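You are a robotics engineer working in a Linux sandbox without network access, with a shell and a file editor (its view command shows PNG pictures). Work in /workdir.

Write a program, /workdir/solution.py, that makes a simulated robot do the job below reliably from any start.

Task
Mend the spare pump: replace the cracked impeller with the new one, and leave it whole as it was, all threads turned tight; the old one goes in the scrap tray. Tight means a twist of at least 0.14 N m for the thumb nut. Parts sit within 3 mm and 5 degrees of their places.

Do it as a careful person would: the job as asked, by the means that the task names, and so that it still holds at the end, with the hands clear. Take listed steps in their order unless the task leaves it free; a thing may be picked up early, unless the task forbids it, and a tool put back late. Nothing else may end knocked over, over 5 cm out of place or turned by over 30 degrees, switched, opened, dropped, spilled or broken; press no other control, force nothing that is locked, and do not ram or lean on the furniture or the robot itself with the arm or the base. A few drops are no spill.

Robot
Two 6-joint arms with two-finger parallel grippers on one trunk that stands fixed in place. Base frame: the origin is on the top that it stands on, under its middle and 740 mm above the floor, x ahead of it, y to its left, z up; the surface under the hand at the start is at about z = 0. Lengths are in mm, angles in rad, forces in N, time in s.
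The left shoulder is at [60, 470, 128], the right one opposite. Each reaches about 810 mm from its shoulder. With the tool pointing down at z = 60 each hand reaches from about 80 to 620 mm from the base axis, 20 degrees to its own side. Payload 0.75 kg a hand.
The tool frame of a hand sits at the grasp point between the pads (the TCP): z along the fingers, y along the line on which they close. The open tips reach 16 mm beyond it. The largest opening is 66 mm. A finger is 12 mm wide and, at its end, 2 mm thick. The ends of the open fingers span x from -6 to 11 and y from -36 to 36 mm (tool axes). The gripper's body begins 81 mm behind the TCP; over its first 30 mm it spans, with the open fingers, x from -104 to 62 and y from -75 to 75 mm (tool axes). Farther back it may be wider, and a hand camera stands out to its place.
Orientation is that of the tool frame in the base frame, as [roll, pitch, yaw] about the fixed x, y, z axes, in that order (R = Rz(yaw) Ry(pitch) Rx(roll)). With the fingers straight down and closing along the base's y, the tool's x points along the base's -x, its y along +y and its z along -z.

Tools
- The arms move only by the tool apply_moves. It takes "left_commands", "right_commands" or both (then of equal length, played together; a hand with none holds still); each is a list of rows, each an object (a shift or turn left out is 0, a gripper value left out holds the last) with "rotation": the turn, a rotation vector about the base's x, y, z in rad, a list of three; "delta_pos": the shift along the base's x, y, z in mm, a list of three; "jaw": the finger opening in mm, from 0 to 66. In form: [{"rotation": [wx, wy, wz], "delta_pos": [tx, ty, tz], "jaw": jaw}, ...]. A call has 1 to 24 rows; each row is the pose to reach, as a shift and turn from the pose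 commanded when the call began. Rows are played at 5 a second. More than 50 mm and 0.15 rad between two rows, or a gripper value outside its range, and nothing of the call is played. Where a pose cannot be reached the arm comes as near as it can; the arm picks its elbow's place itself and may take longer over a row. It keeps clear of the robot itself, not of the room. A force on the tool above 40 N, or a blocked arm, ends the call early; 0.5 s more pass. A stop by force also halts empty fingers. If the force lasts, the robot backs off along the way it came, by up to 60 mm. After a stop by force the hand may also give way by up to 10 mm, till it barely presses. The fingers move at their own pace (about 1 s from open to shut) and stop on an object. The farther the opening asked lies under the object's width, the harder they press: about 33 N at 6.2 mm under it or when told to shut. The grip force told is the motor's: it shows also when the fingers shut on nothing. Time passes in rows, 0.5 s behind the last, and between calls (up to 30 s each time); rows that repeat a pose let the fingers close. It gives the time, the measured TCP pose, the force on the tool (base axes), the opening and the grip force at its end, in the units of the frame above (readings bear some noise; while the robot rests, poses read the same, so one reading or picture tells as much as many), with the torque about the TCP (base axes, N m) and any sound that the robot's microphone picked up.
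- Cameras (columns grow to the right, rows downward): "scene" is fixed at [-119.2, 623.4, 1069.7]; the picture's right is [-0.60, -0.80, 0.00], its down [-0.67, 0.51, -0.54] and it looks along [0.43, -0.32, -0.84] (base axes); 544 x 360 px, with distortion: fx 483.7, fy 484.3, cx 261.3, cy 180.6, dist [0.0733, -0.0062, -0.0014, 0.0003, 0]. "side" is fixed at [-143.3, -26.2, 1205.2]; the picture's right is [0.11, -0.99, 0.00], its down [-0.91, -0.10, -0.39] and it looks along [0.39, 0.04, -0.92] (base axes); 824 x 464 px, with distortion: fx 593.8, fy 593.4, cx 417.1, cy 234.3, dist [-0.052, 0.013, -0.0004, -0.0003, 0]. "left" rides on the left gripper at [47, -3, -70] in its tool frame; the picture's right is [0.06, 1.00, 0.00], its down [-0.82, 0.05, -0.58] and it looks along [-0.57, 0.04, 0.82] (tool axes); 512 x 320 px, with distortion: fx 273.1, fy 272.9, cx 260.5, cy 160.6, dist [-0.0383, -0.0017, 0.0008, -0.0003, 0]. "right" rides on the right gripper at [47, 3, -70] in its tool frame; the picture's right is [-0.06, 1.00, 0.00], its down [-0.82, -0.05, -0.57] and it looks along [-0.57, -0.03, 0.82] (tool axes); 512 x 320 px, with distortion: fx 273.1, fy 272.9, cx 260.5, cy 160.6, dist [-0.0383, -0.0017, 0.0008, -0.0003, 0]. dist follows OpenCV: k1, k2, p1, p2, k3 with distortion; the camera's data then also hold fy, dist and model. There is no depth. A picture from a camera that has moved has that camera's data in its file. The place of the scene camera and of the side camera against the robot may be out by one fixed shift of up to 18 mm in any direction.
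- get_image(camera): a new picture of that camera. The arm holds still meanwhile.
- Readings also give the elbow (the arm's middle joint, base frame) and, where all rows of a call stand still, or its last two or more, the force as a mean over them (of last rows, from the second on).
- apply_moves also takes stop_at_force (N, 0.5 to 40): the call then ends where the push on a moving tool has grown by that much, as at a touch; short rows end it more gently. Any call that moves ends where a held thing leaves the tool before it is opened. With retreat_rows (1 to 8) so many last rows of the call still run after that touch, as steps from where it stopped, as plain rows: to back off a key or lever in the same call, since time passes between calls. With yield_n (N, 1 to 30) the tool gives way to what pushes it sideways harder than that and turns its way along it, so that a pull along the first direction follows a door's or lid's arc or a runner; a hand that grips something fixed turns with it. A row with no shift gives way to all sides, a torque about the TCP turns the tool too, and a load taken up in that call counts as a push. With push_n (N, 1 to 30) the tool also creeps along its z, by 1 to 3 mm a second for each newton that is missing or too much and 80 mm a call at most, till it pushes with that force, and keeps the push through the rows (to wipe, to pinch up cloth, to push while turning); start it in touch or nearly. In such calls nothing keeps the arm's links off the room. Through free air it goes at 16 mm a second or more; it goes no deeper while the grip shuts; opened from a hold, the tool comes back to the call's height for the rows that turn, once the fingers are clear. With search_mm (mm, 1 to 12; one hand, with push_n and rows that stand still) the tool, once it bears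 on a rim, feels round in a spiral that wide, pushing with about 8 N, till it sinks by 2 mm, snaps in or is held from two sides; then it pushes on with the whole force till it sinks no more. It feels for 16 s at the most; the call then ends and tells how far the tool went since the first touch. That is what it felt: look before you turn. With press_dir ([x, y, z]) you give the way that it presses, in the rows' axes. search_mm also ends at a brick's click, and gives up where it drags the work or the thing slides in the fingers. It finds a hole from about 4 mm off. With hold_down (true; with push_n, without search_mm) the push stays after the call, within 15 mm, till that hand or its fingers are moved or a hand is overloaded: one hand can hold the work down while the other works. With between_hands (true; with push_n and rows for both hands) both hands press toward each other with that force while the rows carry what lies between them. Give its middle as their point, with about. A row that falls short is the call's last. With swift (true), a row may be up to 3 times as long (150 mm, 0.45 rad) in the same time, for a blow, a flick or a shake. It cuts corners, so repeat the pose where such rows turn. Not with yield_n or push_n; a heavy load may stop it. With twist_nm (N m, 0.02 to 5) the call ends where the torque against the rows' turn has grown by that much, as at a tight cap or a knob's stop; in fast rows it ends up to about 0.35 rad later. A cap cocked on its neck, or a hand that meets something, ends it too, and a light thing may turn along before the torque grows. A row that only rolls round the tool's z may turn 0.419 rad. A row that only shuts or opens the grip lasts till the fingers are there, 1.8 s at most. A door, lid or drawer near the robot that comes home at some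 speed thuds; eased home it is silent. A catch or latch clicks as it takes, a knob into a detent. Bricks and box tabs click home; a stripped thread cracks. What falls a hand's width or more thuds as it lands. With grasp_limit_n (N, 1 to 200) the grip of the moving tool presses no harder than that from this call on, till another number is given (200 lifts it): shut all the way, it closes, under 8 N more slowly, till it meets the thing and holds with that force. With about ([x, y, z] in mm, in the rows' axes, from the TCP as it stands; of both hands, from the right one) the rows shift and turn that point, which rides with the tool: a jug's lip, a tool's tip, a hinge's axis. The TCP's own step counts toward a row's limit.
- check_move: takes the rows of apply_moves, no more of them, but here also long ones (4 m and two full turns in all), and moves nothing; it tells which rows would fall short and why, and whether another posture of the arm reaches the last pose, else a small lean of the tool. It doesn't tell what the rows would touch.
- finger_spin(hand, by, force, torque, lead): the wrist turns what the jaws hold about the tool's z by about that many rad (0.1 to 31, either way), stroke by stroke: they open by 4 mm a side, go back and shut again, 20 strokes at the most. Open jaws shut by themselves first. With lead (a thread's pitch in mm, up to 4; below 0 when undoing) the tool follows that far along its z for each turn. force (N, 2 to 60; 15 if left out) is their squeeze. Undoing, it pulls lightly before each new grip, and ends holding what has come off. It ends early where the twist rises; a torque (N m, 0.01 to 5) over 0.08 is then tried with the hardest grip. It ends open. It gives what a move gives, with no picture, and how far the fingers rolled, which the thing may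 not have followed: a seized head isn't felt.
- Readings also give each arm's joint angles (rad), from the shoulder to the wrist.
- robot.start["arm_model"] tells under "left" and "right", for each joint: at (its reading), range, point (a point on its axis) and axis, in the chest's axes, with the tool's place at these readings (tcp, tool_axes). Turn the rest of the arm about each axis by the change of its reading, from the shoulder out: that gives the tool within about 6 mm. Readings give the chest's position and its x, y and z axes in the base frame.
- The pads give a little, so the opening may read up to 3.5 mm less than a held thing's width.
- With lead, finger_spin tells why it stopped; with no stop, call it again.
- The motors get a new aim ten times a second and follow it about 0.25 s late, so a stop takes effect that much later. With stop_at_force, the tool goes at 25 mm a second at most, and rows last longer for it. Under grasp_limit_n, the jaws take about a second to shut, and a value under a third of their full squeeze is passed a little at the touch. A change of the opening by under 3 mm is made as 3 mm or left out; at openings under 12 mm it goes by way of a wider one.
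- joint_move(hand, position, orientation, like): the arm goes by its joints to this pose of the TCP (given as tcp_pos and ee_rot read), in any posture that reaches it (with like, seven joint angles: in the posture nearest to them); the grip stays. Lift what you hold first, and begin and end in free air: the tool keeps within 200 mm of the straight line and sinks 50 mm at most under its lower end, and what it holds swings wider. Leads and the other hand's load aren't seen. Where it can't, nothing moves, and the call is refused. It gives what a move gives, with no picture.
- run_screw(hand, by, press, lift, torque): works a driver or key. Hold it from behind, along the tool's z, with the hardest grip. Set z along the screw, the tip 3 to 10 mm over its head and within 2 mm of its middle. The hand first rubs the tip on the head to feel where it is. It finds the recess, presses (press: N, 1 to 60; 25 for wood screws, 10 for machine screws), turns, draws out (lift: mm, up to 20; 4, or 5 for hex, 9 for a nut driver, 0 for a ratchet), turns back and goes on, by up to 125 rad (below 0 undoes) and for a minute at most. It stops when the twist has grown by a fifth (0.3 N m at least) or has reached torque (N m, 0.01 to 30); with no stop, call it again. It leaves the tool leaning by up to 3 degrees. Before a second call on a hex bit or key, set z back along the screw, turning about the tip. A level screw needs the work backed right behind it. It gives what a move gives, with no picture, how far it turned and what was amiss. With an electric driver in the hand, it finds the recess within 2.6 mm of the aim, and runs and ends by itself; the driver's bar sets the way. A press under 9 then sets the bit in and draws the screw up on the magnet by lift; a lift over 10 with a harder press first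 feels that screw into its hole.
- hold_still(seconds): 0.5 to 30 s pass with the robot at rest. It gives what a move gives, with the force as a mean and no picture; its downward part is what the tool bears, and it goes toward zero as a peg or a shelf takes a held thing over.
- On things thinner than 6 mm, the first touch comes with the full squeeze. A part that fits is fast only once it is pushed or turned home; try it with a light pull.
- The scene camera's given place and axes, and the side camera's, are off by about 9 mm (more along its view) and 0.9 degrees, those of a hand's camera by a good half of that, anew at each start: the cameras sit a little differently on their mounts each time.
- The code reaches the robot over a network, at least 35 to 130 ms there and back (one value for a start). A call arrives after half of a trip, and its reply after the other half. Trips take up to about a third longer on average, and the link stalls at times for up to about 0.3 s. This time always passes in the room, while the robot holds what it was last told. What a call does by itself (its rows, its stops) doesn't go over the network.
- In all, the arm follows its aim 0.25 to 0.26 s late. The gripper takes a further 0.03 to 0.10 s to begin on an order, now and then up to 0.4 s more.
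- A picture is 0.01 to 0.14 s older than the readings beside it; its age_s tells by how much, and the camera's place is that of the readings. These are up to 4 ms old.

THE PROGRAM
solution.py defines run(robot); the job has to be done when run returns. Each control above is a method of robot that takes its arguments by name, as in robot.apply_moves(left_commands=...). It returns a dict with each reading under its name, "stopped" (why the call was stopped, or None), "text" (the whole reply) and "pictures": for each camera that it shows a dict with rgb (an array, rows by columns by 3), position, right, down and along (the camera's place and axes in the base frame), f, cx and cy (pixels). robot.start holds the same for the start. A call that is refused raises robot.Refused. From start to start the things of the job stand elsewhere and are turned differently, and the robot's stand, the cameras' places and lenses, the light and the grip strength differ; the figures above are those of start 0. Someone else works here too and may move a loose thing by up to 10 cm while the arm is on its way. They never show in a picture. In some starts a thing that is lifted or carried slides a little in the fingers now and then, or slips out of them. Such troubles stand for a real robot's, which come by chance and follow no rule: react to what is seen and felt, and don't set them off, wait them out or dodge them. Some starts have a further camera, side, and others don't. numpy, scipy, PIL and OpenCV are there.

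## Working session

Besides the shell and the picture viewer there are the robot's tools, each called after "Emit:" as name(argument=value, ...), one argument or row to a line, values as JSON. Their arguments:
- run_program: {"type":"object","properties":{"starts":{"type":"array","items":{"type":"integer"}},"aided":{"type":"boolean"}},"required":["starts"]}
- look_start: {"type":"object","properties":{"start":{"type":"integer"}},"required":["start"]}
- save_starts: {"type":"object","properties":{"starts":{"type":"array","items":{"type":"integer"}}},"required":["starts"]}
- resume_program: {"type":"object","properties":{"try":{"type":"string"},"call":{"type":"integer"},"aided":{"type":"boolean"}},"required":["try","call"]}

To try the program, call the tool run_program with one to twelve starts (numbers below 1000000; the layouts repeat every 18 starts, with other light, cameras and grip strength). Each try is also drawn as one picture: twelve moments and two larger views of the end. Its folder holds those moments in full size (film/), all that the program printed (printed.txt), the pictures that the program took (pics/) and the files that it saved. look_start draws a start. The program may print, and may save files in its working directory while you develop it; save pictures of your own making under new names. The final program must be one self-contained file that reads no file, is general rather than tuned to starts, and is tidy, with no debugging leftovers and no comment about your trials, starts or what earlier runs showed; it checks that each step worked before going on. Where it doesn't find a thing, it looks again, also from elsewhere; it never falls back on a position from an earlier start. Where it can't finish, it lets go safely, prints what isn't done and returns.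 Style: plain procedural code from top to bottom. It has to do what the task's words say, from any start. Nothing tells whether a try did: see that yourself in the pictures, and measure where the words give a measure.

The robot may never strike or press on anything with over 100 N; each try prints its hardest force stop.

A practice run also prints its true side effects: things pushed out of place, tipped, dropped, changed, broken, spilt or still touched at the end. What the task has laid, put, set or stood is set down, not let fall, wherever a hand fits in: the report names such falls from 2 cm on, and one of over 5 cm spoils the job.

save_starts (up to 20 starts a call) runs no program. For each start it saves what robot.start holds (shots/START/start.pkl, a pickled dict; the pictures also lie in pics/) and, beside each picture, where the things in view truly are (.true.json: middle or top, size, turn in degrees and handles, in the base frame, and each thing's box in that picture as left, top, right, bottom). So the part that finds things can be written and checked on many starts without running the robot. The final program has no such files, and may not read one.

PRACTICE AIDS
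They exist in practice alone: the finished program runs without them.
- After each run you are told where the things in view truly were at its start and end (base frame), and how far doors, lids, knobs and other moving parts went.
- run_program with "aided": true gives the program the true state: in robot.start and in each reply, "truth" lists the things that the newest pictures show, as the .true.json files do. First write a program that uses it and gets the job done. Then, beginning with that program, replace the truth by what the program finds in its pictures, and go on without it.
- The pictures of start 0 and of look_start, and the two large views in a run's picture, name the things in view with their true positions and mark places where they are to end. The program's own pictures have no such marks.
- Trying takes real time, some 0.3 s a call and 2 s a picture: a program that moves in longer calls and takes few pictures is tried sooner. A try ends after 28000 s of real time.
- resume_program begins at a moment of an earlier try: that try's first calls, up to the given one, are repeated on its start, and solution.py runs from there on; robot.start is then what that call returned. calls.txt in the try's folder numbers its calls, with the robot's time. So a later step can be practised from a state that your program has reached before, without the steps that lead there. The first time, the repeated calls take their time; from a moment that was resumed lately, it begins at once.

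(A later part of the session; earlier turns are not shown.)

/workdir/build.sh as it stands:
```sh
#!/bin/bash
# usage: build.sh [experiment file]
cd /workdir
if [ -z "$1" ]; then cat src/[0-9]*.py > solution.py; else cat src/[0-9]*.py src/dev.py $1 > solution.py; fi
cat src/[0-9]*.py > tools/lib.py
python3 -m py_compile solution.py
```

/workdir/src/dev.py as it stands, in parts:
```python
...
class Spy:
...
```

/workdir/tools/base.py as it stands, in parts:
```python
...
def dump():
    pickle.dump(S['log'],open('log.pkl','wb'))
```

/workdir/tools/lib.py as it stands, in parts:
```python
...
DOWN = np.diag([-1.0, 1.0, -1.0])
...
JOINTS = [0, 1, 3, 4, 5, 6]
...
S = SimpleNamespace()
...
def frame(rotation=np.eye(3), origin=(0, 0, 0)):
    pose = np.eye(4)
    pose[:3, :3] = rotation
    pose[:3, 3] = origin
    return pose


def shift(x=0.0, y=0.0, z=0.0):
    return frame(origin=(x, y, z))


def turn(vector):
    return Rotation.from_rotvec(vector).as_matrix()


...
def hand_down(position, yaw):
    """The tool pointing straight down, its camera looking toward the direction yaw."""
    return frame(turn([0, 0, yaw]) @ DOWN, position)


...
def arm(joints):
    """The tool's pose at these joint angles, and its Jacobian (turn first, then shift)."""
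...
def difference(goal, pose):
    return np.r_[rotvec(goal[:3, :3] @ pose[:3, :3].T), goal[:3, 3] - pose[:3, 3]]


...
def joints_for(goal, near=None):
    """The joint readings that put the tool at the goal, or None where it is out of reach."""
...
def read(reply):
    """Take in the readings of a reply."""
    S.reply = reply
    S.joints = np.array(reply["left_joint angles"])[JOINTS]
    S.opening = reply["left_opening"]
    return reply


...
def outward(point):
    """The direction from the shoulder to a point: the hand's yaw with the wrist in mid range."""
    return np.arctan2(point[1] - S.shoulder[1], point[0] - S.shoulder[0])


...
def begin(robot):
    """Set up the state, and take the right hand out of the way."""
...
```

```bash
cd /workdir; cat src/10_head.py src/20_vision.py src/30_shapes.py
```

```text
"""Replace the pump's impeller with the left hand, guided by its camera.

Lengths are in mm and angles in rad. Poses are 4x4 matrices in the base frame.
The frame of each part has its origin on the part's axis, at its underside.
"""
from types import SimpleNamespace

import cv2
import numpy as np
from numpy.linalg import inv, norm
from scipy.optimize import least_squares
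from scipy.spatial.transform import Rotation

# The pump, in its own frame: origin on the table under the shaft, outlet toward -x.
DECK = 83.0
STUD_ANGLES = np.radians([0.0, 115.0, -115.0])
STUD_CIRCLE = 48.0
STUD_TOP = 135.0
NUT_SEAT = 124.5

# The hand.
DOWN = np.diag([-1.0, 1.0, -1.0])
TIP = 16.0
JOINTS = [0, 1, 3, 4, 5, 6]
DEAD_BAND = np.array([2.0, 6.5, 6.0, 2.5, 3.5, 2.0]) / 1000
TRAVEL = 250.0

S = SimpleNamespace()


class Failed(Exception):
    """A step did not work and cannot be put right."""


# ---------------------------------------------------------------- geometry

def frame(rotation=np.eye(3), origin=(0, 0, 0)):
    pose = np.eye(4)
    pose[:3, :3] = rotation
    pose[:3, 3] = origin
    return pose


def shift(x=0.0, y=0.0, z=0.0):
    return frame(origin=(x, y, z))


def turn(vector):
    return Rotation.from_rotvec(vector).as_matrix()


def spin(angle):
    return frame(turn([0, 0, angle]))


def rotvec(matrix):
    return Rotation.from_matrix(matrix[:3, :3]).as_rotvec()


def nudge(six):
    return frame(turn(six[:3]), six[3:])


def apply(pose, points):
    return np.asarray(points, float) @ pose[:3, :3].T + pose[:3, 3]


def heading(pose):
    return np.arctan2(pose[1, 0], pose[0, 0])


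def wrap(angle, period=2 * np.pi):
    return (angle + period / 2) % period - period / 2


def hand_down(position, yaw):
    """The tool pointing straight down, its camera looking toward the direction yaw."""
    return frame(turn([0, 0, yaw]) @ DOWN, position)


def hand_yaw(pose):
    return np.arctan2(-pose[0, 1], pose[1, 1])


# ---------------------------------------------------------------- pictures

def project(view, points):
    """Pixels of points that are given in the camera's frame."""
    depth = np.maximum(points[..., 2], 1.0)
    x, y = points[..., 0] / depth, points[..., 1] / depth
    k1, k2, p1, p2 = view.dist[:4]
    r2 = np.minimum(x * x + y * y, 2.0)
    k = 1 + k1 * r2 + k2 * r2 * r2
    u = x * k + 2 * p1 * x * y + p2 * (r2 + 2 * x * x)
    v = y * k + p1 * (r2 + 2 * y * y) + 2 * p2 * x * y
    return np.stack([u, v], -1) * view.focal + view.centre


def pixels(view, points):
    return project(view, apply(inv(view.pose), points))


def sample(image, uv, outside=None):
    """Values of an image at an array of pixels of any shape."""
    flat = uv.reshape(-1, 2).astype(np.float32)
    grid = np.resize(flat, (len(flat) // 1024 + 1, 1024, 2))
    border = cv2.BORDER_REPLICATE if outside is None else cv2.BORDER_CONSTANT
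    values = cv2.remap(image, grid, None, cv2.INTER_LINEAR, borderMode=border, borderValue=outside or 0)
    return values.reshape((-1,) + image.shape[2:])[:len(flat)].reshape(uv.shape[:-1] + image.shape[2:])


def make_view(picture):
    """A picture as brightness, red against blue and green against both, with its camera."""
    log = np.log(cv2.GaussianBlur(picture["rgb"].astype(np.float32), (0, 0), 0.6) + 25)
    red, green, blue = cv2.split(log)
    axes = np.array([picture["right"], picture["down"], picture["along"]]).T
    return SimpleNamespace(
        colour=cv2.merge([(red + green + blue) / 3, red - blue, green - (red + blue) / 2]),
        pose=frame(turn(rotvec(axes)), picture["position"]),
        focal=np.array([picture["f"], picture.get("fy", picture["f"])]),
        centre=np.array([picture["cx"], picture["cy"]]),
        dist=np.array(picture.get("dist", np.zeros(5)), float),
        blind=np.pad(np.zeros(np.array(red.shape) - 6, np.float32), 3, constant_values=1))


# ---------------------------------------------------------------- fitting shapes to pictures
# A shape is a list of items (kind, pose, sizes...). "drum" and "block" are solids that hide
# what lies behind them; the other kinds are edges that should show in a picture.

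def placed(shape, pose):
    return [(item[0], pose @ item[1]) + item[2:] for item in shape]


def solids(shape):
    return [item for item in shape if item[0] in ("drum", "block")]


def hidden(points, eye, shape):
    """Which of the points the solids of a shape hide from the eye."""
    out = np.zeros(len(points), bool)
    for kind, pose, *size in solids(shape):
        local = inv(pose)
        start = apply(local, eye)
        ray = apply(local, points) - start
        length = norm(ray, axis=1)
        ray = ray / length[:, None] + 1e-9
        if kind == "drum":
            radius, bottom, top = size
            a = ray[:, 0] ** 2 + ray[:, 1] ** 2
            b = ray[:, :2] @ start[:2]
            root = np.sqrt(np.maximum(b * b - a * (start[:2] @ start[:2] - (radius - 0.15) ** 2), 0))
            ends = (np.array([[bottom + 0.1], [top - 0.1]]) - start[2]) / ray[:, 2]
            enter = np.maximum((-b - root) / a, ends.min(0))
            leave = np.minimum((-b + root) / a, ends.max(0))
        else:
            ends = (np.array([np.add(size[0], 0.1), np.add(size[1], -0.1)])[:, None] - start) / ray
            enter, leave = ends.min(0).max(1), ends.max(0).min(1)
        out |= (leave > np.maximum(enter, 0)) & (enter < length - 0.6)
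    return out


def outline(shape, eye):
    """Points along the edges of a shape as seen from the eye, and the edges' directions there."""
    points, directions = [np.zeros((0, 3))], [np.zeros((0, 3))]
    for kind, pose, *size in shape:
        if kind in ("drum", "block"):
            continue
        x, y, _ = apply(inv(pose), eye)
        steps = (np.arange(size[-1]) + 0.5) / size[-1]
        if kind == "line":
            start, end = np.array(size[:2], float)
            along = start + steps[:, None] * (end - start)
            way = np.tile((end - start) / norm(end - start), (len(steps), 1))
        elif kind == "sides":
            radius, bottom, top = size[:3]
            if np.hypot(x, y) < 1.3 * radius:
                continue
            angle = np.repeat(np.arctan2(y, x) + np.array([1, -1]) * np.arccos(radius / np.hypot(x, y)), len(steps))
            along = np.c_[radius * np.cos(angle), radius * np.sin(angle), np.tile(bottom + steps * (top - bottom), 2)]
            way = np.tile([0.0, 0.0, 1.0], (len(angle), 1))
        else:
            radius, height = size[:2]
            angle = 2 * np.pi * steps
            near = x * np.cos(angle) + y * np.sin(angle) > radius
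            angle = angle[{"ring": near | ~near, "near": near, "far": ~near}[kind]]
            along = np.c_[radius * np.cos(angle), radius * np.sin(angle), np.full(len(angle), height)]
            way = np.c_[-np.sin(angle), np.cos(angle), np.zeros(len(angle))]
        points.append(apply(pose, along))
        directions.append(way @ pose[:3, :3].T)
    return np.vstack(points), np.vstack(directions)


def edges_in_view(view, shape, pose, others=()):
    """The edge points of a shape that the camera can see, their pixels and their normals."""
    to_camera = inv(view.pose) @ pose
    eye = inv(to_camera)[:3, 3]
    points, directions = outline(shape, eye)
    uv = project(view, apply(to_camera, points))
    along = project(view, apply(to_camera, points + 0.1 * directions)) - uv
    normal = along[:, ::-1] * [1, -1] / (norm(along, axis=1)[:, None] + 1e-9)
    seen = sample(view.blind, uv, 1) < 0.1
    seen[seen] = ~hidden(points[seen], eye, list(shape) + placed(others, inv(pose)))
    return points[seen], uv[seen], normal[seen]


def edge_offsets(view, uv, normal, reach):
    """For each point, how far along its normal the picture has steps in colour (inf: none)."""
    steps = np.arange(-reach - 1.5, reach + 1.51, 0.5)
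    line = uv[:, None] + normal[:, None] * steps[:, None]
    aside = (normal[:, ::-1] * [1, -1])[:, None]
    profile = np.mean([sample(view.colour, line + k * aside) for k in (-1, 0, 1)], 0)
    slope = norm(profile[:, 4:] - profile[:, :-4], axis=2) / 2
    before, here, after = slope[:, :-2], slope[:, 1:-1], slope[:, 2:]
    peak = (here >= before) & (here > after) & (here > 0.03) & (here > 0.3 * slope.max(1)[:, None])
    offset = steps[3:-3] + 0.25 * (before - after) / np.minimum(before - 2 * here + after, -1e-9)
    return np.where(peak, offset, np.inf)


def slide_onto_edges(view, shape, pose, reach, others=()):
    """The pose shifted across the view to where the shape's outline meets the most contrast."""
    points, uv, normal = edges_in_view(view, shape, pose, others)
    if len(points) < 10:
        return pose
    keep = slice(None, None, len(points) // 200 + 1)
    grid = np.linspace(-reach, reach, 2 * int(reach / 1.5) + 1)
    moves = np.stack(np.meshgrid(grid, grid), -1).reshape(-1, 2)
    at, across = uv[keep, None] + moves, 1.5 * normal[keep, None]
    smooth = cv2.GaussianBlur(view.colour, (0, 0), 1.0)
    contrast = norm(sample(smooth, at + across) - sample(smooth, at - across), axis=2)
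    best = moves[(np.minimum(contrast, 0.3) * (1 - sample(view.blind, at, 1))).mean(0).argmax()]
    depth = np.median(apply(inv(view.pose) @ pose, points)[:, 2])
    return shift(*view.pose[:3, :2] @ (best * depth / view.focal)) @ pose


def fit_shape(view, shape, pose, slack, others=(), reaches=(6, 4, 3, 2), prior=None):
    """Fit a shape's pose to the picture's edges, held to the prior by the six slacks.

    Returns the pose and the share of the shape's visible edges that the picture shows.
    """
    prior = pose if prior is None else prior
    stiffness = 1 / np.square(slack)
    to_camera = inv(view.pose)
    for reach in reaches:
        points, uv, normal = edges_in_view(view, shape, pose, others)
        if len(points) < 12:
            return pose, 0.0
        offsets = edge_offsets(view, uv, normal, reach)
        for _ in range(4):
            now = project(view, apply(to_camera @ pose, points))
            gaps = offsets - ((now - uv) * normal).sum(1)[:, None]
            gap = np.clip(gaps[np.arange(len(gaps)), np.abs(gaps).argmin(1)], -99, 99)
            weight = (np.abs(gap) < reach) / (1 + (3 * gap / reach) ** 2)
            slope = np.stack([((project(view, apply(to_camera @ pose @ nudge(e), points)) - now) * normal).sum(1)
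                              for e in np.eye(6) * 1e-4], 1) / 1e-4
            off = inv(prior) @ pose
            pull = stiffness * np.r_[rotvec(off), off[:3, 3]]
            pose = pose @ nudge(np.linalg.solve(slope.T @ (slope * weight[:, None]) + np.diag(stiffness),
                                                slope.T @ (weight * gap) - pull))
    return pose, float(np.mean(np.abs(gap) < 1.0))


# ---------------------------------------------------------------- the shapes of the things

def stud_pose(index, height=0.0):
    return spin(STUD_ANGLES[index]) @ shift(STUD_CIRCLE, 0, height)


def stand_shape():
    here = frame()
    shape = [("drum", here, 57.6, 75, DECK), ("block", here, (-50, -30, 17), (30, 30, 72)),
             ("far", here, 57.6, DECK, 100), ("near", here, 57.6, 74.8, 100)]
    for quarter in range(4):
        side = spin(quarter * np.pi / 2)
        shape += [("line", side, (74.7, -73, 17), (74.7, 73, 17), 24),
                  ("ring", side @ shift(62.1, 62.1), 4.2, 17.2, 12)]
    return shape


def housing_shape():
    here = frame()
    outlet = frame(turn([0, -np.pi / 2, 0]), (0, 0, 17))
    shape = [("drum", here, 35.1, 0, 39.5), ("drum", here, 12.1, 39, 68), ("drum", outlet, 11, 0, 63),
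             ("ring", here, 35.1, 39.1, 60), ("near", here, 35.1, 0, 60), ("sides", here, 35.1, 3, 37, 8),
             ("ring", here, 9.2, 68, 24), ("sides", outlet, 10.7, 38, 54, 6)]
    for index in range(3):
        boss = stud_pose(index)
        shape += [("drum", boss, 7.85, 0, 41.5), ("block", boss, (-16, -3, 0), (-4, 3, 40)),
                  ("sides", boss, 7.85, 3, 38, 8), ("near", boss, 7.85, 0, 16)]
    return shape


def nut_shape():
    here = frame()
    return [("drum", here, 10.3, 5.7, 15), ("drum", here, 6.7, 0, 6),
            ("far", here, 10.3, 14.8, 32), ("near", here, 10.3, 5.7, 32), ("sides", here, 10.3, 6.5, 14, 3),
            ("ring", here, 2.55, 15.2, 16)]


STAND, HOUSING, NUT = stand_shape(), housing_shape(), nut_shape()
SHAPES = {"housing": HOUSING, "nut 1": NUT, "nut 2": NUT, "nut 3": NUT}
SEATS = {"housing": shift(z=DECK), **{f"nut {i + 1}": stud_pose(i, NUT_SEAT) for i in range(3)}}


def pump_shape():
    """The stand with the parts that are on it now."""
    return STAND + [item for name in S.fitted for item in placed(SHAPES[name], SEATS[name])]


def finger_corners(opening, side):
    """Corners of a finger's outline from the hand camera: outer edge, tip and far edge."""
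    corners = np.array([(15.1, 15.4, -15), (9.1, 1.6, TIP), (9.1, 0, TIP), (-0.8, -0.1, TIP), (-12, 3, -15)])
    return (corners + [0, opening / 2, 0]) * [1, side, 1]
```

```bash
cd /workdir; cat src/40_arm.py src/50_calib.py src/dev.py
```

```text
# ---------------------------------------------------------------- the arm

def arm(joints):
    """The tool's pose at these joint angles, and its Jacobian (turn first, then shift)."""
    pose, axes, points = shift(*S.chest), [], []
    for angle, index in zip(joints, JOINTS):
        axis = np.array(S.model["axis"][index]) / norm(S.model["axis"][index])
        point = np.array(S.model["point"][index])
        axes.append(pose[:3, :3] @ axis)
        points.append(apply(pose, point))
        rotation = turn(axis * (angle - S.model["at"][index]))
        pose = pose @ frame(rotation, point - rotation @ point)
    pose = pose @ frame(turn(rotvec(np.array(S.model["tool_axes"]).T)), S.model["tcp"])
    return pose, np.vstack([np.transpose(axes), np.cross(axes, pose[:3, 3] - np.array(points)).T])


def difference(goal, pose):
    return np.r_[rotvec(goal[:3, :3] @ pose[:3, :3].T), goal[:3, 3] - pose[:3, 3]]


def true_pose(joints):
    """Where the tool really is at these joint readings."""
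    return S.correction @ arm(joints + S.offsets)[0]


def hand():
    return true_pose(S.joints)


def joints_for(goal, near=None):
    """The joint readings that put the tool at the goal, or None where it is out of reach."""
    goal = inv(S.correction) @ goal
    if near is None:
        out = goal[:2, 3] - S.shoulder
        waist = -np.arctan2(out[1], out[0])
        near = np.array([waist, 0.1, 1.7, 0, 1.35, wrap(waist + hand_yaw(goal))])
    joints = near + S.offsets
    for _ in range(25):
        pose, jacobian = arm(joints)
        error = difference(goal, pose)
        if norm(error * [200, 200, 200, 1, 1, 1]) < 0.01:
            joints = joints - S.offsets
            joints[5] = wrap(joints[5])
            return joints if np.all(joints > S.limits[:, 0]) and np.all(joints < S.limits[:, 1]) else None
        step = np.linalg.solve(jacobian, error)
        joints = joints + step * min(1, 0.4 / np.abs(step).max())
    return None


def read(reply):
    """Take in the readings of a reply."""
    S.reply = reply
    S.joints = np.array(reply["left_joint angles"])[JOINTS]
    S.opening = reply["left_opening"]
    return reply


def play(path, jaw=None, **options):
    """Move through a list of joint readings, leading each joint by its friction."""
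    last = S.joints
    for first in range(0, len(path), 20):
        origin = arm(last + S.lead)[0]
        rows = []
        for joints in path[first:first + 20]:
            S.lead = np.clip(S.lead + 3 * (joints - last), -DEAD_BAND, DEAD_BAND)
            step = difference(arm(joints + S.lead)[0], origin)
            rows.append({"rotation": step[:3].tolist(), "delta_pos": step[3:].tolist()})
            last = joints
        if jaw is not None:
            rows[0]["jaw"] = jaw
        if read(S.robot.apply_moves(left_commands=rows, **options))["stopped"]:
            break
    return S.reply["stopped"]


def move(goal, step=30.0, jaw=None, **options):
    """Move the tool in a straight line. Returns why it was stopped, or None."""
    start, end = hand(), joints_for(goal)
    if end is None:
        raise Failed("a pose is out of the arm's reach")
    count = int(max(norm(goal[:3, 3] - start[:3, 3]) / step, np.abs(end - S.joints).max() / 0.09)) + 1
    path = []
    for part in np.arange(1, count + 1) / count:
        joints = S.joints + part * (end - S.joints)
        pose = true_pose(joints)
        pose[:3, 3] = start[:3, 3] + part * (goal[:3, 3] - start[:3, 3])
        on_line = joints_for(pose, joints)
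        path.append(joints if on_line is None else on_line)
    return play(path, jaw, **options)


def trim(goal, within=0.4, depth=TIP):
    """Bring the point this deep along the fingers over its goal, by the joints that stick least."""
    for _ in range(6):
        error = difference(goal @ shift(z=depth), hand() @ shift(z=depth))
        if norm(error[3:5]) < within and abs(error[2]) < 0.01:
            break
        jacobian = arm(S.joints + S.offsets)[1]
        jacobian[3:] += np.cross(jacobian[:3].T, depth * hand()[:3, 2]).T
        step = np.zeros(6)
        step[[0, 4, 5]] = np.linalg.solve(jacobian[2:5, [0, 4, 5]], error[2:5])
        play([S.joints + np.clip(step, -0.03, 0.03) * (np.abs(step) > 0.0006)])


def settle(goal, within=0.4, step=30.0, jaw=None):
    """Move to a pose in free air and correct until the readings show the tool there."""
    for _ in range(4):
        if move(goal, step, jaw):
            raise Failed("the arm met something on its way")
        error = difference(goal, hand())
        if norm(error[3:]) < max(within, 2.0) and abs(error[5]) < max(within, 1.0) and norm(error[:3]) < 0.02:
            break
    if within < 2:
        trim(goal, within)


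def roll(angle, rise=0.0, pace=0.13, **options):
    """Turn the wrist alone, clockwise from above, while the hand rises by so much."""
    lift = np.linalg.solve(arm(S.joints + S.offsets)[1], [0, 0, 0, 0, 0, rise])
    count = int(abs(angle) / pace) + 1
    return play([S.joints + (lift - np.array([0, 0, 0, 0, 0, angle])) * k / count for k in range(1, count + 1)], **options)


def set_jaw(opening, **options):
    read(S.robot.apply_moves(left_commands=[{"jaw": opening}] * 3, **options))
    return S.opening


def look():
    """A picture from the hand camera, with its calibrated pose and the fingers blanked out."""
    view = make_view(S.robot.get_image(camera="left")["pictures"]["left"])
    view.joints, view.opening = S.joints, S.opening
    return aim_view(view) if S.mount is not None else view


def aim_view(view):
    view.pose = true_pose(view.joints) @ S.mount
    fingers = np.zeros(view.blind.shape, np.uint8)
    for side in (-1, 1):
        corners = project(view, apply(inv(S.mount), finger_corners(view.opening, side)))
        outer = corners[1] + 20 * (corners[0] - corners[1])
        inner = corners[3] + 20 * (corners[4] - corners[3])
        cv2.fillPoly(fingers, [np.round([outer, *corners[1:4], inner]).astype(np.int32)], 1)
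    view.fingers = fingers
    view.blind = np.maximum(view.blind, cv2.dilate(fingers, np.ones((7, 7), np.uint8)))
    return view


# ---------------------------------------------------------------- calibration

def calibrate_mount(views, stated):
    """Where the camera sits on the hand, from the outline of the fingers in its pictures."""
    def finger_edges(view, mount):
        points, normals = [], []
        for side in (-1, 1):
            corners = finger_corners(view.opening, side)
            for start, end, count in zip(corners, corners[1:], (24, 1, 8, 24)):
                points.append(start + (np.arange(count)[:, None] + 1) / (count + 1) * (end - start))
                way = np.diff(project(view, apply(inv(mount), [start, end])), axis=0)[0]
                normals.append(np.tile(side * np.array([-way[1], way[0]]) / norm(way), (count, 1)))
        return apply(inv(mount), np.vstack(points)), np.vstack(normals)

    across = np.arange(-12, 12.1, 1.0)
    moves = np.stack(np.meshgrid(across, across, 2 * across), -1).reshape(-1, 3)
    score = 0
    for view in views:
        points, normals = finger_edges(view, stated)
        uv = project(view, points - moves[:, None])
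        bright = cv2.GaussianBlur(view.colour[..., 0], (0, 0), 1.5)
        score = score + np.clip(sample(bright, uv + 2 * normals) - sample(bright, uv - 2 * normals), -0.5, 0.5).mean(1)
    six = np.r_[0, 0, 0, moves[score.argmax()]]
    for reach in (6, 3, 2):
        seen = []
        for view in views:
            points, normals = finger_edges(view, stated @ nudge(six))
            steps = np.arange(-reach - 1, reach + 1.01, 0.25)
            line = project(view, points)[:, None] + normals[:, None] * steps[:, None]
            profile = np.exp(sample(view.colour[..., 0], line))
            rise = profile[:, 8:] - profile[:, :-8]
            edge = line[np.arange(len(line)), rise.argmax(1) + 4]
            seen.append((view, edge, normals, (rise.max(1) > 15) & (sample(view.blind, edge, 1) < 0.1)))

        def gaps(six):
            mount = stated @ nudge(six)
            return np.concatenate([six[:3] / 0.01] + [
                ((project(view, finger_edges(view, mount)[0]) - edge) * normals).sum(1)[good]
                for view, edge, normals, good in seen])

        fit = least_squares(gaps, six, loss="cauchy", f_scale=reach / 4, x_scale=[0.01] * 3 + [1] * 3)
        six = fit.x
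    if np.mean(np.abs(fit.fun) < 1) < 0.7:
        raise Failed("the hand camera does not show the fingers clearly")
    return stated @ nudge(six)


def calibrate_arm():
    """Fit the joints' offsets and the pump's place to all sightings of the pump so far."""
    def gaps(values):
        pump = shift(*values[6:8]) @ spin(values[8])
        out = [values[:6] / [0.02, 0.02, 0.02, 0.06, 0.06, 0.06]]
        for joints, camera in S.sightings:
            error = difference(pump @ camera @ shift(z=100), arm(joints + values[:6])[0] @ S.mount @ shift(z=100))
            out.append(error / ([0.004] * 3 + [0.8] * 3))
        return np.concatenate(out)

    fit = least_squares(gaps, np.r_[S.offsets, S.pump[:2, 3], heading(S.pump)], loss="soft_l1",
                        x_scale=[0.01] * 6 + [1, 1, 0.01])
    S.offsets, S.pump, S.correction = fit.x[:6], shift(*fit.x[6:8]) @ spin(fit.x[8]), frame()
    return fit.fun[6:].reshape(-1, 6)


def fit_pump(view, pose, turn_slack, shift_slack, reach, others=()):
    """Fit the pump to a picture; the slacks are taken about a point at the housing's top."""
    pivot = shift(z=120)
    shape = placed(pump_shape(), inv(pivot))
    start = slide_onto_edges(view, shape, pose @ pivot, reach, others)
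    reaches = (10, 8, 6, 4, 3, 2) if reach > 15 else (5, 3, 2)
    found, share = fit_shape(view, shape, start, [turn_slack] * 3 + [shift_slack] * 3, others, reaches, pose @ pivot)
    return found @ inv(pivot), share


def rings(radii, heights, count=24):
    angle = np.arange(count) * 2 * np.pi / count
    return np.array([(r * np.cos(a), r * np.sin(a), z) for r in radii for z in heights for a in angle])


def pump_candidates(view):
    """Places where a picture has a white body on a dark disc amid wood, with scores, the best first."""
    bright, warm = view.colour[..., 0], view.colour[..., 1]
    wood_bright, wood_warm = np.median(view.colour[(warm > 0.45) & (warm < 1.0)], 0)[:2]
    plain = np.clip((wood_warm - warm - 0.05) / 0.25, 0, 1)
    light = np.clip((bright - wood_bright + 0.65) / 0.3, 0, 1)
    maps = [(plain * light).astype(np.float32), (plain * (1 - light)).astype(np.float32), (1 - plain).astype(np.float32)]
    surfaces = [np.vstack([rings((20, 30), (123,)), rings((36,), (95, 110))]),
                np.vstack([rings((44, 52), (84,)), rings((58,), (79,))]), rings((78, 95), (18,))]
    scored = []
    for x in np.arange(0, 600, 80.0):
        for y in np.arange(-400, 700, 80.0):
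            patch = np.stack(np.meshgrid(x + np.arange(0, 80, 4.0), y + np.arange(0, 80, 4.0), [0.0]), -1).reshape(-1, 3)
            score = 1
            for image, points in zip(maps, surfaces):
                points = points[~hidden(points, view.pose[:3, 3] - patch.mean(0), pump_shape())]
                uv = pixels(view, patch[:, None] + points)
                clear = 1 - sample(view.blind, uv, 1)
                score = score * (sample(image, uv) * clear).sum(1) / np.maximum(clear.sum(1), 0.7 * len(points) + 1)
            scored.append((score.max(), patch[score.argmax()]))
    best = []
    for score, place in sorted(scored, key=lambda entry: -entry[0]):
        if score > 0.2 and all(norm(place - other) > 60 for _, other in best):
            best.append((score, place))
    return best[:3]


def recognise_pump(view):
    """The pump's pose in a picture whose camera pose is known only roughly, or None."""
    best, best_share = None, 0.62
    for _, place in pump_candidates(view):
        sight = place + [0, 0, 110] - view.pose[:3, 3]
        trials = [shift(*(place + sight / norm(sight) * along)) @ spin(yaw)
                  for along in (0, -18, 18) for yaw in np.arange(0, 2 * np.pi, np.pi / 12)]
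        rough = [fit_shape(view, placed(pump_shape(), shift(z=-110)), pose @ shift(z=110), [0.1] * 3 + [20] * 3,
                           reaches=(10, 6, 3)) for pose in trials]
        for pose, _ in sorted(rough, key=lambda trial: -trial[1])[:4]:
            pose, share = fit_pump(view, pose @ shift(z=-110), 0.1, 20, 16)
            if share > best_share and pose[2, 2] > 0.97 and abs(apply(pose, [0, 0, 110])[2] - 110) < 45:
                best, best_share = pose, share
        if best is not None:
            break
    return best


def viewpoint(target, yaw, height):
    """A pose of the hand from which the target shows just ahead of the fingertips."""
    back = 0.36 * (height + 70 - target[2]) - 47
    return hand_down([target[0] - back * np.cos(yaw), target[1] - back * np.sin(yaw), height], yaw)


def outward(point):
    """The direction from the shoulder to a point: the hand's yaw with the wrist in mid range."""
    return np.arctan2(point[1] - S.shoulder[1], point[0] - S.shoulder[0])


def find_pump(start):
    """Find the pump with the fixed cameras, then with the hand's, and calibrate on it."""
    stated = inv(hand()) @ make_view(start["pictures"]["left"]).pose
    fixed = [make_view(start["pictures"][name]) for name in ("side", "scene") if name in start["pictures"]]
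    guesses = [guess for view in fixed for guess in pump_candidates(view)]
    places = [place for _, place in sorted(guesses, key=lambda guess: -guess[0])[:2]]
    places += [np.array([x, y, 0.0]) for x in (200, 330) for y in (130, 280, -20)]
    high = max(hand()[2, 3], 310)
    for place in places:
        goal = viewpoint(place + [0, 0, 100], outward(place) + 0.6, high)
        if joints_for(goal) is None or norm(goal[:2, 3]) < 150:
            continue
        settle(goal, 5)
        if S.mount is None:
            set_jaw(30)
            narrow = look()
            set_jaw(66)
            S.mount = calibrate_mount([make_finger_view(start), narrow, look()], stated)
        view = look()
        pose = recognise_pump(view)
        if pose is not None:
            break
    else:
        raise Failed("the pump was not found")
    S.pump = shift(*apply(pose, [0, 0, 110])[:2]) @ spin(heading(pose))
    S.sightings = [(view.joints, inv(pose) @ view.pose)]
    calibrate_arm()
    views = [view]
    for turn_by, height in ((1.5, 290), (2.6, 240), (0.0, 210), (-1.2, 290), (-2.5, 240)):
        centre = apply(S.pump, [0, 0, 100])
        settle(viewpoint(centre, outward(centre) + turn_by, height), 5)
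        views.append(look())
        pose, share = fit_pump(views[-1], S.pump, 0.03, 8, 24)
        if share > 0.62:
            S.sightings.append((S.joints, inv(pose) @ views[-1].pose))
            calibrate_arm()
    if len(S.sightings) < 4:
        raise Failed("the pump does not show clearly enough to calibrate on")
    return [aim_view(view) for view in views]


def make_finger_view(start):
    view = make_view(start["pictures"]["left"])
    view.opening = start["left_opening"]
    return view


def sight_pump(others=()):
    """Look at the pump and correct the hand's pose by it. Returns the picture."""
    view = look()
    for reach in (6, 20):
        pose, share = fit_pump(view, S.pump, 0.004, 2.0, reach, others)
        if share > 0.55:
            S.correction = S.pump @ inv(pose) @ S.correction
            return aim_view(view)
    raise Failed("the pump does not show where it was")


def begin(robot):
    """Set up the state, and take the right hand out of the way."""
    start = robot.start
    S.robot, S.model, S.chest = robot, start["arm_model"]["left"], start["chest position"]
    S.shoulder = np.array(S.model["point"][0][:2])
    S.limits = np.array(S.model["range"])[JOINTS] + [0.1, -0.1]
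    S.offsets, S.lead, S.correction, S.mount = np.zeros(6), np.zeros(6), frame(), None
    S.fitted = list(SEATS)
    read(start)
    away = np.array([260, -470, 325]) - start["right_tcp_pos"]
    if away[1] < -50:
        read(robot.apply_moves(right_commands=[{"delta_pos": (away * k / 16).tolist()} for k in range(1, 17)]))


# ================================================================ DEV
import pickle, time as _time, os, traceback
np.set_printoptions(precision=2, suppress=True, linewidth=200)
DEV=SimpleNamespace(n=0,calls=0,log=[],truth={},verbose=True)
class Spy:
    def __init__(s,robot): s._r=robot; s.start=robot.start; s.Refused=robot.Refused
    def __getattr__(s,name):
        f=getattr(s._r,name)
        def g(**kw):
            r=f(**kw); DEV.calls+=1
            if name=='get_image': DEV.pic=r['pictures'][kw['camera']]
            if r.get('truth') is not None: DEV.truth=r['truth']
            extra=[l for l in r['text'].split('\n') if not l.startswith(('time:','left_','right_','chest','taken','left joints allow'))]
            if extra or r['stopped']: print('   #%d'%DEV.calls,name,'|',r['stopped'],'|',' / '.join(extra))
            return r
        return g
def truth(*names):
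    for t in DEV.truth:
        if any(n in t['name'] for n in names): print('   TRUE',t['name'],t.get('centre'),'yaw',t['yaw'],'tilt',t.get('tilt'),t.get('foot_top_z'))
def status(tag=''):
    h=hand(); r=S.reply
    print('   #%d t%.0f'%(DEV.calls,r['time']),tag,'hand',apply(inv(S.pump),h[:3,3]),'lean',np.degrees(h[:2,2]),'yaw%.1f'%np.degrees(hand_yaw(h)),'F',r['left_force'],'Tz',r['left_ft_torque'][2],'jaw',r['left_opening'],r['left_grip_force'])
def state(): return {k:v for k,v in vars(S).items() if k not in('robot',)}
def checkpoint(name):
    pickle.dump((state(),DEV.calls),open('ck_%s.pkl'%name,'wb')); print('CHECKPOINT',name,'call',DEV.calls)
def restore(robot,path):
    st,DEV.calls=pickle.load(open(path,'rb')); vars(S).update(st); S.robot=Spy(robot)
    if 'left_opening' in robot.start: read(robot.start)
_look=look
def look():
    v=_look(); v.rgb=DEV.pic['rgb']; v.call=DEV.calls
    DEV.log.append(dict(call=DEV.calls,pic=DEV.pic,state=pickle.loads(pickle.dumps({k:x for k,x in state().items() if k not in('reply','sightings','model','free','views')})),fits=[],truth=DEV.truth))
    return v
_fit_shape=fit_shape
def fit_shape(view,shape,pose,slack,others=(),reaches=(6,4,3,2),prior=None):
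    p,q=_fit_shape(view,shape,pose,slack,others,reaches,prior)
    if DEV.log and getattr(view,'call',None)==DEV.log[-1]['call'] and reaches[-1]<=2:
        DEV.log[-1]['fits'].append((q,edges_in_view(view,shape,p,others)[1].astype(np.float32),inv(view.pose)@p))
    return p,q
_fit_pump=fit_pump
def fit_pump(view,pose,*a,**k):
    p,q=_fit_pump(view,pose,*a,**k); d=difference(p@shift(z=120),pose@shift(z=120))
    if DEV.verbose: print('   #%d pump fit %.2f'%(DEV.calls,q),np.degrees(d[:3]),d[3:])
    return p,q
def finish():
    pickle.dump(DEV.log,open('log.pkl','wb'))
def guarded(f):
    def run(robot):
        DEV.log=[]; DEV.calls=0
        try: f(robot)
        except Exception: traceback.print_exc(); print(traceback.format_exc())
        finish()
    return run
```

```bash
cd /workdir; cat src/x1.py; cat > src/x1.py <<'EOF'
@guarded
def run(robot):
    robot=Spy(robot)
    begin(robot)
    rng=np.random.default_rng(1)
    cmd=frame(DOWN,robot.start['left_tcp_pos'])
    data=[]
    def go(goal,tag):
        nonlocal cmd
        d=difference(goal,cmd)
        n=int(max(norm(d[3:])/30,norm(d[:3])/0.12))+1
        rows=[{'rotation':(d[:3]*k/n).tolist(),'delta_pos':(d[3:]*k/n).tolist()} for k in range(1,n+1)]
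        for a in range(0,n,24):
            part=rows[a:a+24]
            if a:
                part=[{'rotation':(d[:3]*(k+1)/n).tolist(),'delta_pos':(d[3:]*(k+1)/n).tolist()} for k in range(len(part))]
            r=read(robot.apply_moves(left_commands=part))
        cmd=goal
        data.append((tag,cmd.copy(),S.joints.copy(),r['left_force'],r['left_ft_torque'],r['left_tcp_pos'],r['left_ee_rot']))
    data.append(('start',cmd.copy(),S.joints.copy(),robot.start['left_force'],robot.start['left_ft_torque'],robot.start['left_tcp_pos'],robot.start['left_ee_rot']))
    for i in range(25):
        p=np.array([rng.uniform(150,330),rng.uniform(0,280),rng.uniform(200,300)])
        yaw=outward(p)+rng.uniform(-1.5,1.5)
        go(hand_down(p,yaw),'big')
        for j in range(4):
            go(frame(turn(rng.normal(size=3)*0.01)@cmd[:3,:3],cmd[:3,3]+rng.normal(size=3)*4),'mid')
        for j in range(5):
            go(frame(cmd[:3,:3],cmd[:3,3]+rng.normal(size=3)*0.4),'tiny')
        go(cmd.copy(),'zero')
    pickle.dump((data,robot.start['arm_model']['left'],robot.start['chest position']),open('obs.pkl','wb'))
EOF
./build.sh src/x1.py
```

```text
@guarded
def run(robot):
    restore(robot,'/workdir/runs/006_start0/ck_cal.pkl')
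    settle(hand_down([298,200,200],-0.5),5)
    for name,j,d in(('j5',4,0.002),('j1',0,0.0012),('j6',5,0.002)):
        q0=S.joints.copy(); rows=[]
        for sgn,n in((1,10),(-1,14)):
            for k in range(n):
                e=np.zeros(6); e[j]=sgn*d
                st=difference(arm(S.joints+e)[0],arm(S.joints)[0])
                read(S.robot.apply_moves(left_commands=[{'rotation':st[:3].tolist(),'delta_pos':st[3:].tolist()}]))
                rows.append((S.joints-q0)*1000)
        print(name); 
        for r in np.array(rows).T: print(' '.join('%3.0f'%v for v in r))
    print('hold')
    q0=S.joints.copy(); rows=[]
    for k in range(10):
        read(S.robot.apply_moves(left_commands=[{}]*(1+k%3*2))); rows.append((S.joints-q0)*1000)
    for r in np.array(rows).T: print(' '.join('%3.0f'%v for v in r))
    print(S.robot.check_move(left_commands=[{'delta_pos':[0,0,10]}]))
    print(S.robot.check_move(left_commands=[{'delta_pos':[600,0,10]}]))
```

Emit:
run_program(
  starts=[0,3],
)

```text
start 0: the program ran to its end; ended at 256 s after 275 calls; force stops 0; side effects: none; picture: runs/009_start0/film.png
truly, at the start (base frame, mm): new impeller middle [397.0, 198.0, 11.0], turned -115.0 degrees; pump housing middle [245.0, 200.0, 117.0], turned -90.0 degrees; thumb nut middle [298.0, 200.0, 132.0], turned -90.0 degrees; thumb nut middle [230.0, 244.0, 132.0], turned -90.0 degrees; thumb nut middle [230.0, 156.0, 132.0], turned -90.0 degrees; scrap top [259.0, 66.0, 4.0], turned 178.0 degrees; leaflet middle [554.0, 503.0, 133.0], turned -94.0 degrees; scrap tray middle [259.0, 66.0, 14.0], turned 178.0 degrees
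truly, at the end (base frame, mm): new impeller middle [397.0, 198.0, 11.0], turned -115.0 degrees; pump housing middle [245.0, 200.0, 117.0], turned -90.0 degrees; thumb nut middle [298.0, 200.0, 132.0], turned -90.0 degrees; thumb nut middle [230.0, 244.0, 132.0], turned -90.0 degrees; thumb nut middle [230.0, 156.0, 132.0], turned -90.0 degrees; scrap top [259.0, 66.0, 4.0], turned 178.0 degrees; scrap tray middle [259.0, 66.0, 14.0], turned 178.0 degrees
   #69 apply_moves | None | left hand out of reach, approached as far as the arm can: row 1 (row 1: joint 5 at its end (1 is at the shoulder); short by 9.0 mm and 0.0 rad)
   #70 apply_moves | None | left hand out of reach, approached as far as the arm can: row 1 (row 1: joint 5 at its end (1 is at the shoulder); short by 6.0 mm and 0.017 rad)
   #71 apply_moves | None | left hand out of reach, approached as far as the arm can: row 1 (row 1: joint 5 at its end (1 is at the shoulder); short by 5.0 mm and 0.017 rad)
   #243 apply_moves | None | left hand out of reach, approached as far as the arm can: row 8 (row 8: joint 5 at its end (1 is at the shoulder); short by 4.0 mm and 0.0 rad)

start 3: the program ran to its end; ended at 247 s after 275 calls; force stops 0; side effects: none; picture: runs/009_start3/film.png
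truly, at the start (base frame, mm): new impeller middle [369.0, 162.0, 11.0], turned -120.0 degrees; pump housing middle [245.0, 200.0, 117.0], turned -90.0 degrees; thumb nut middle [298.0, 200.0, 132.0], turned -90.0 degrees; thumb nut middle [230.0, 244.0, 132.0], turned -90.0 degrees; thumb nut middle [230.0, 156.0, 132.0], turned -90.0 degrees; scrap top [235.0, -20.0, 4.0], turned -90.0 degrees; leaflet middle [471.0, 595.0, 133.0], turned -92.0 degrees
truly, at the end (base frame, mm): new impeller middle [369.0, 162.0, 11.0], turned -120.0 degrees; pump housing middle [245.0, 200.0, 117.0], turned -90.0 degrees; thumb nut middle [298.0, 200.0, 132.0], turned -90.0 degrees; thumb nut middle [230.0, 244.0, 132.0], turned -90.0 degrees; thumb nut middle [230.0, 156.0, 132.0], turned -90.0 degrees; scrap top [235.0, -20.0, 4.0], turned -90.0 degrees; scrap tray middle [235.0, -20.0, 14.0], turned -90.0 degrees
   #69 apply_moves | None | left hand out of reach, approached as far as the arm can: row 1 (row 1: joint 5 at its end (1 is at the shoulder); short by 9.0 mm and 0.0 rad)
   #70 apply_moves | None | left hand out of reach, approached as far as the arm can: row 1 (row 1: the arm is stretched; short by 7.0 mm and 0.017 rad)
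   #71 apply_moves | None | left hand out of reach, approached as far as the arm can: row 1 (row 1: joint 5 at its end (1 is at the shoulder); short by 4.0 mm and 0.0 rad)
   #243 apply_moves | None | left hand out of reach, approached as far as the arm can: row 8 (row 8: joint 5 at its end (1 is at the shoulder); short by 3.0 mm and 0.0 rad)
```

```bash
cd /workdir; cat > tools/obs.py <<'EOF'
import sys,pickle; sys.path.insert(0,'tools')
from lib import *
np.set_printoptions(precision=2,suppress=True,linewidth=200)
for run in sys.argv[1:]:
    data,model,chest=pickle.load(open('runs/%s/obs.pkl'%run,'rb'))
    S.model,S.chest=model,chest; S.offsets=np.zeros(6); S.correction=frame(); S.shoulder=np.array(model['point'][0][:2]); S.limits=np.array(model['range'])[JOINTS]+[-1,1]
    print(np.array(model['range'])[JOINTS].T)
    Q=np.array([d[2] for d in data]); 
    tau=np.array([arm(d[2])[1].T@np.r_[d[4],d[3]] /np.array([1]) if 0 else arm(d[2])[1].T@np.r_[np.array(d[4])*1000,d[3]]/1000 for d in data])
    ok=np.ones(len(data),bool); ok[66:78]=False; ok[240:]=False
    first=np.arange(len(data))<66
    def C(off): return np.array([joints_for(shift(*off)@d[1],d[2]) for d in data])
    c0=C([0,0,0]); Jo=[(C(e)-c0) for e in np.eye(3)]
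    def design(j):
        s,e,w=Q[:,1],Q[:,2],Q[:,4]
        return np.c_[tau[:,j],np.ones(len(Q))]
    for sel,name in((first,'first'),(ok,'all')):
        def res(off):
            L=(c0+sum(o*J for o,J in zip(off,Jo))-Q)*1000
            out=[];co=[]
            for j in range(6):
                A=design(j)[sel]; x=np.linalg.lstsq(A,L[sel,j],rcond=None)[0]; co.append(x); out.append(L[sel,j]-A@x)
            res.co=np.array(co); res.L=L
            return np.array(out)
        f=least_squares(lambda o:res(o).ravel(),np.zeros(3)); r=res(f.x)
        print(run,name,'off',f.x,'rms',r.std(1),'raw',res.L[sel].std(0)); print(res.co.T); print('tau std',tau[sel].std(0))
    for k in range(1,34): print(data[k][0],res.L[k],tau[k])
EOF
OMP_NUM_THREADS=1 python3 tools/obs.py 009_start0 009_start3
```

```text
[[-3.05 -1.82  0.03 -3.05 -1.83 -3.05]
 [ 3.05  1.22  3.11  3.05  2.2   3.05]]Traceback (most recent call last):
  File "/workdir/tools/obs.py", line 13, in <module>
    c0=C([0,0,0]); Jo=[(C(e)-c0) for e in np.eye(3)]
  File "/workdir/tools/obs.py", line 12, in C
    def C(off): return np.array([joints_for(shift(*off)@d[1],d[2]) for d in data])
                       ~~~~~~~~^^^^^^^^^^^^^^^^^^^^^^^^^^^^^^^^^^^^^^^^^^^^^^^^^^^
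ValueError: setting an array element with a sequence. The requested array has an inhomogeneous shape after 1 dimensions. The detected shape was (276,) + inhomogeneous part.
```

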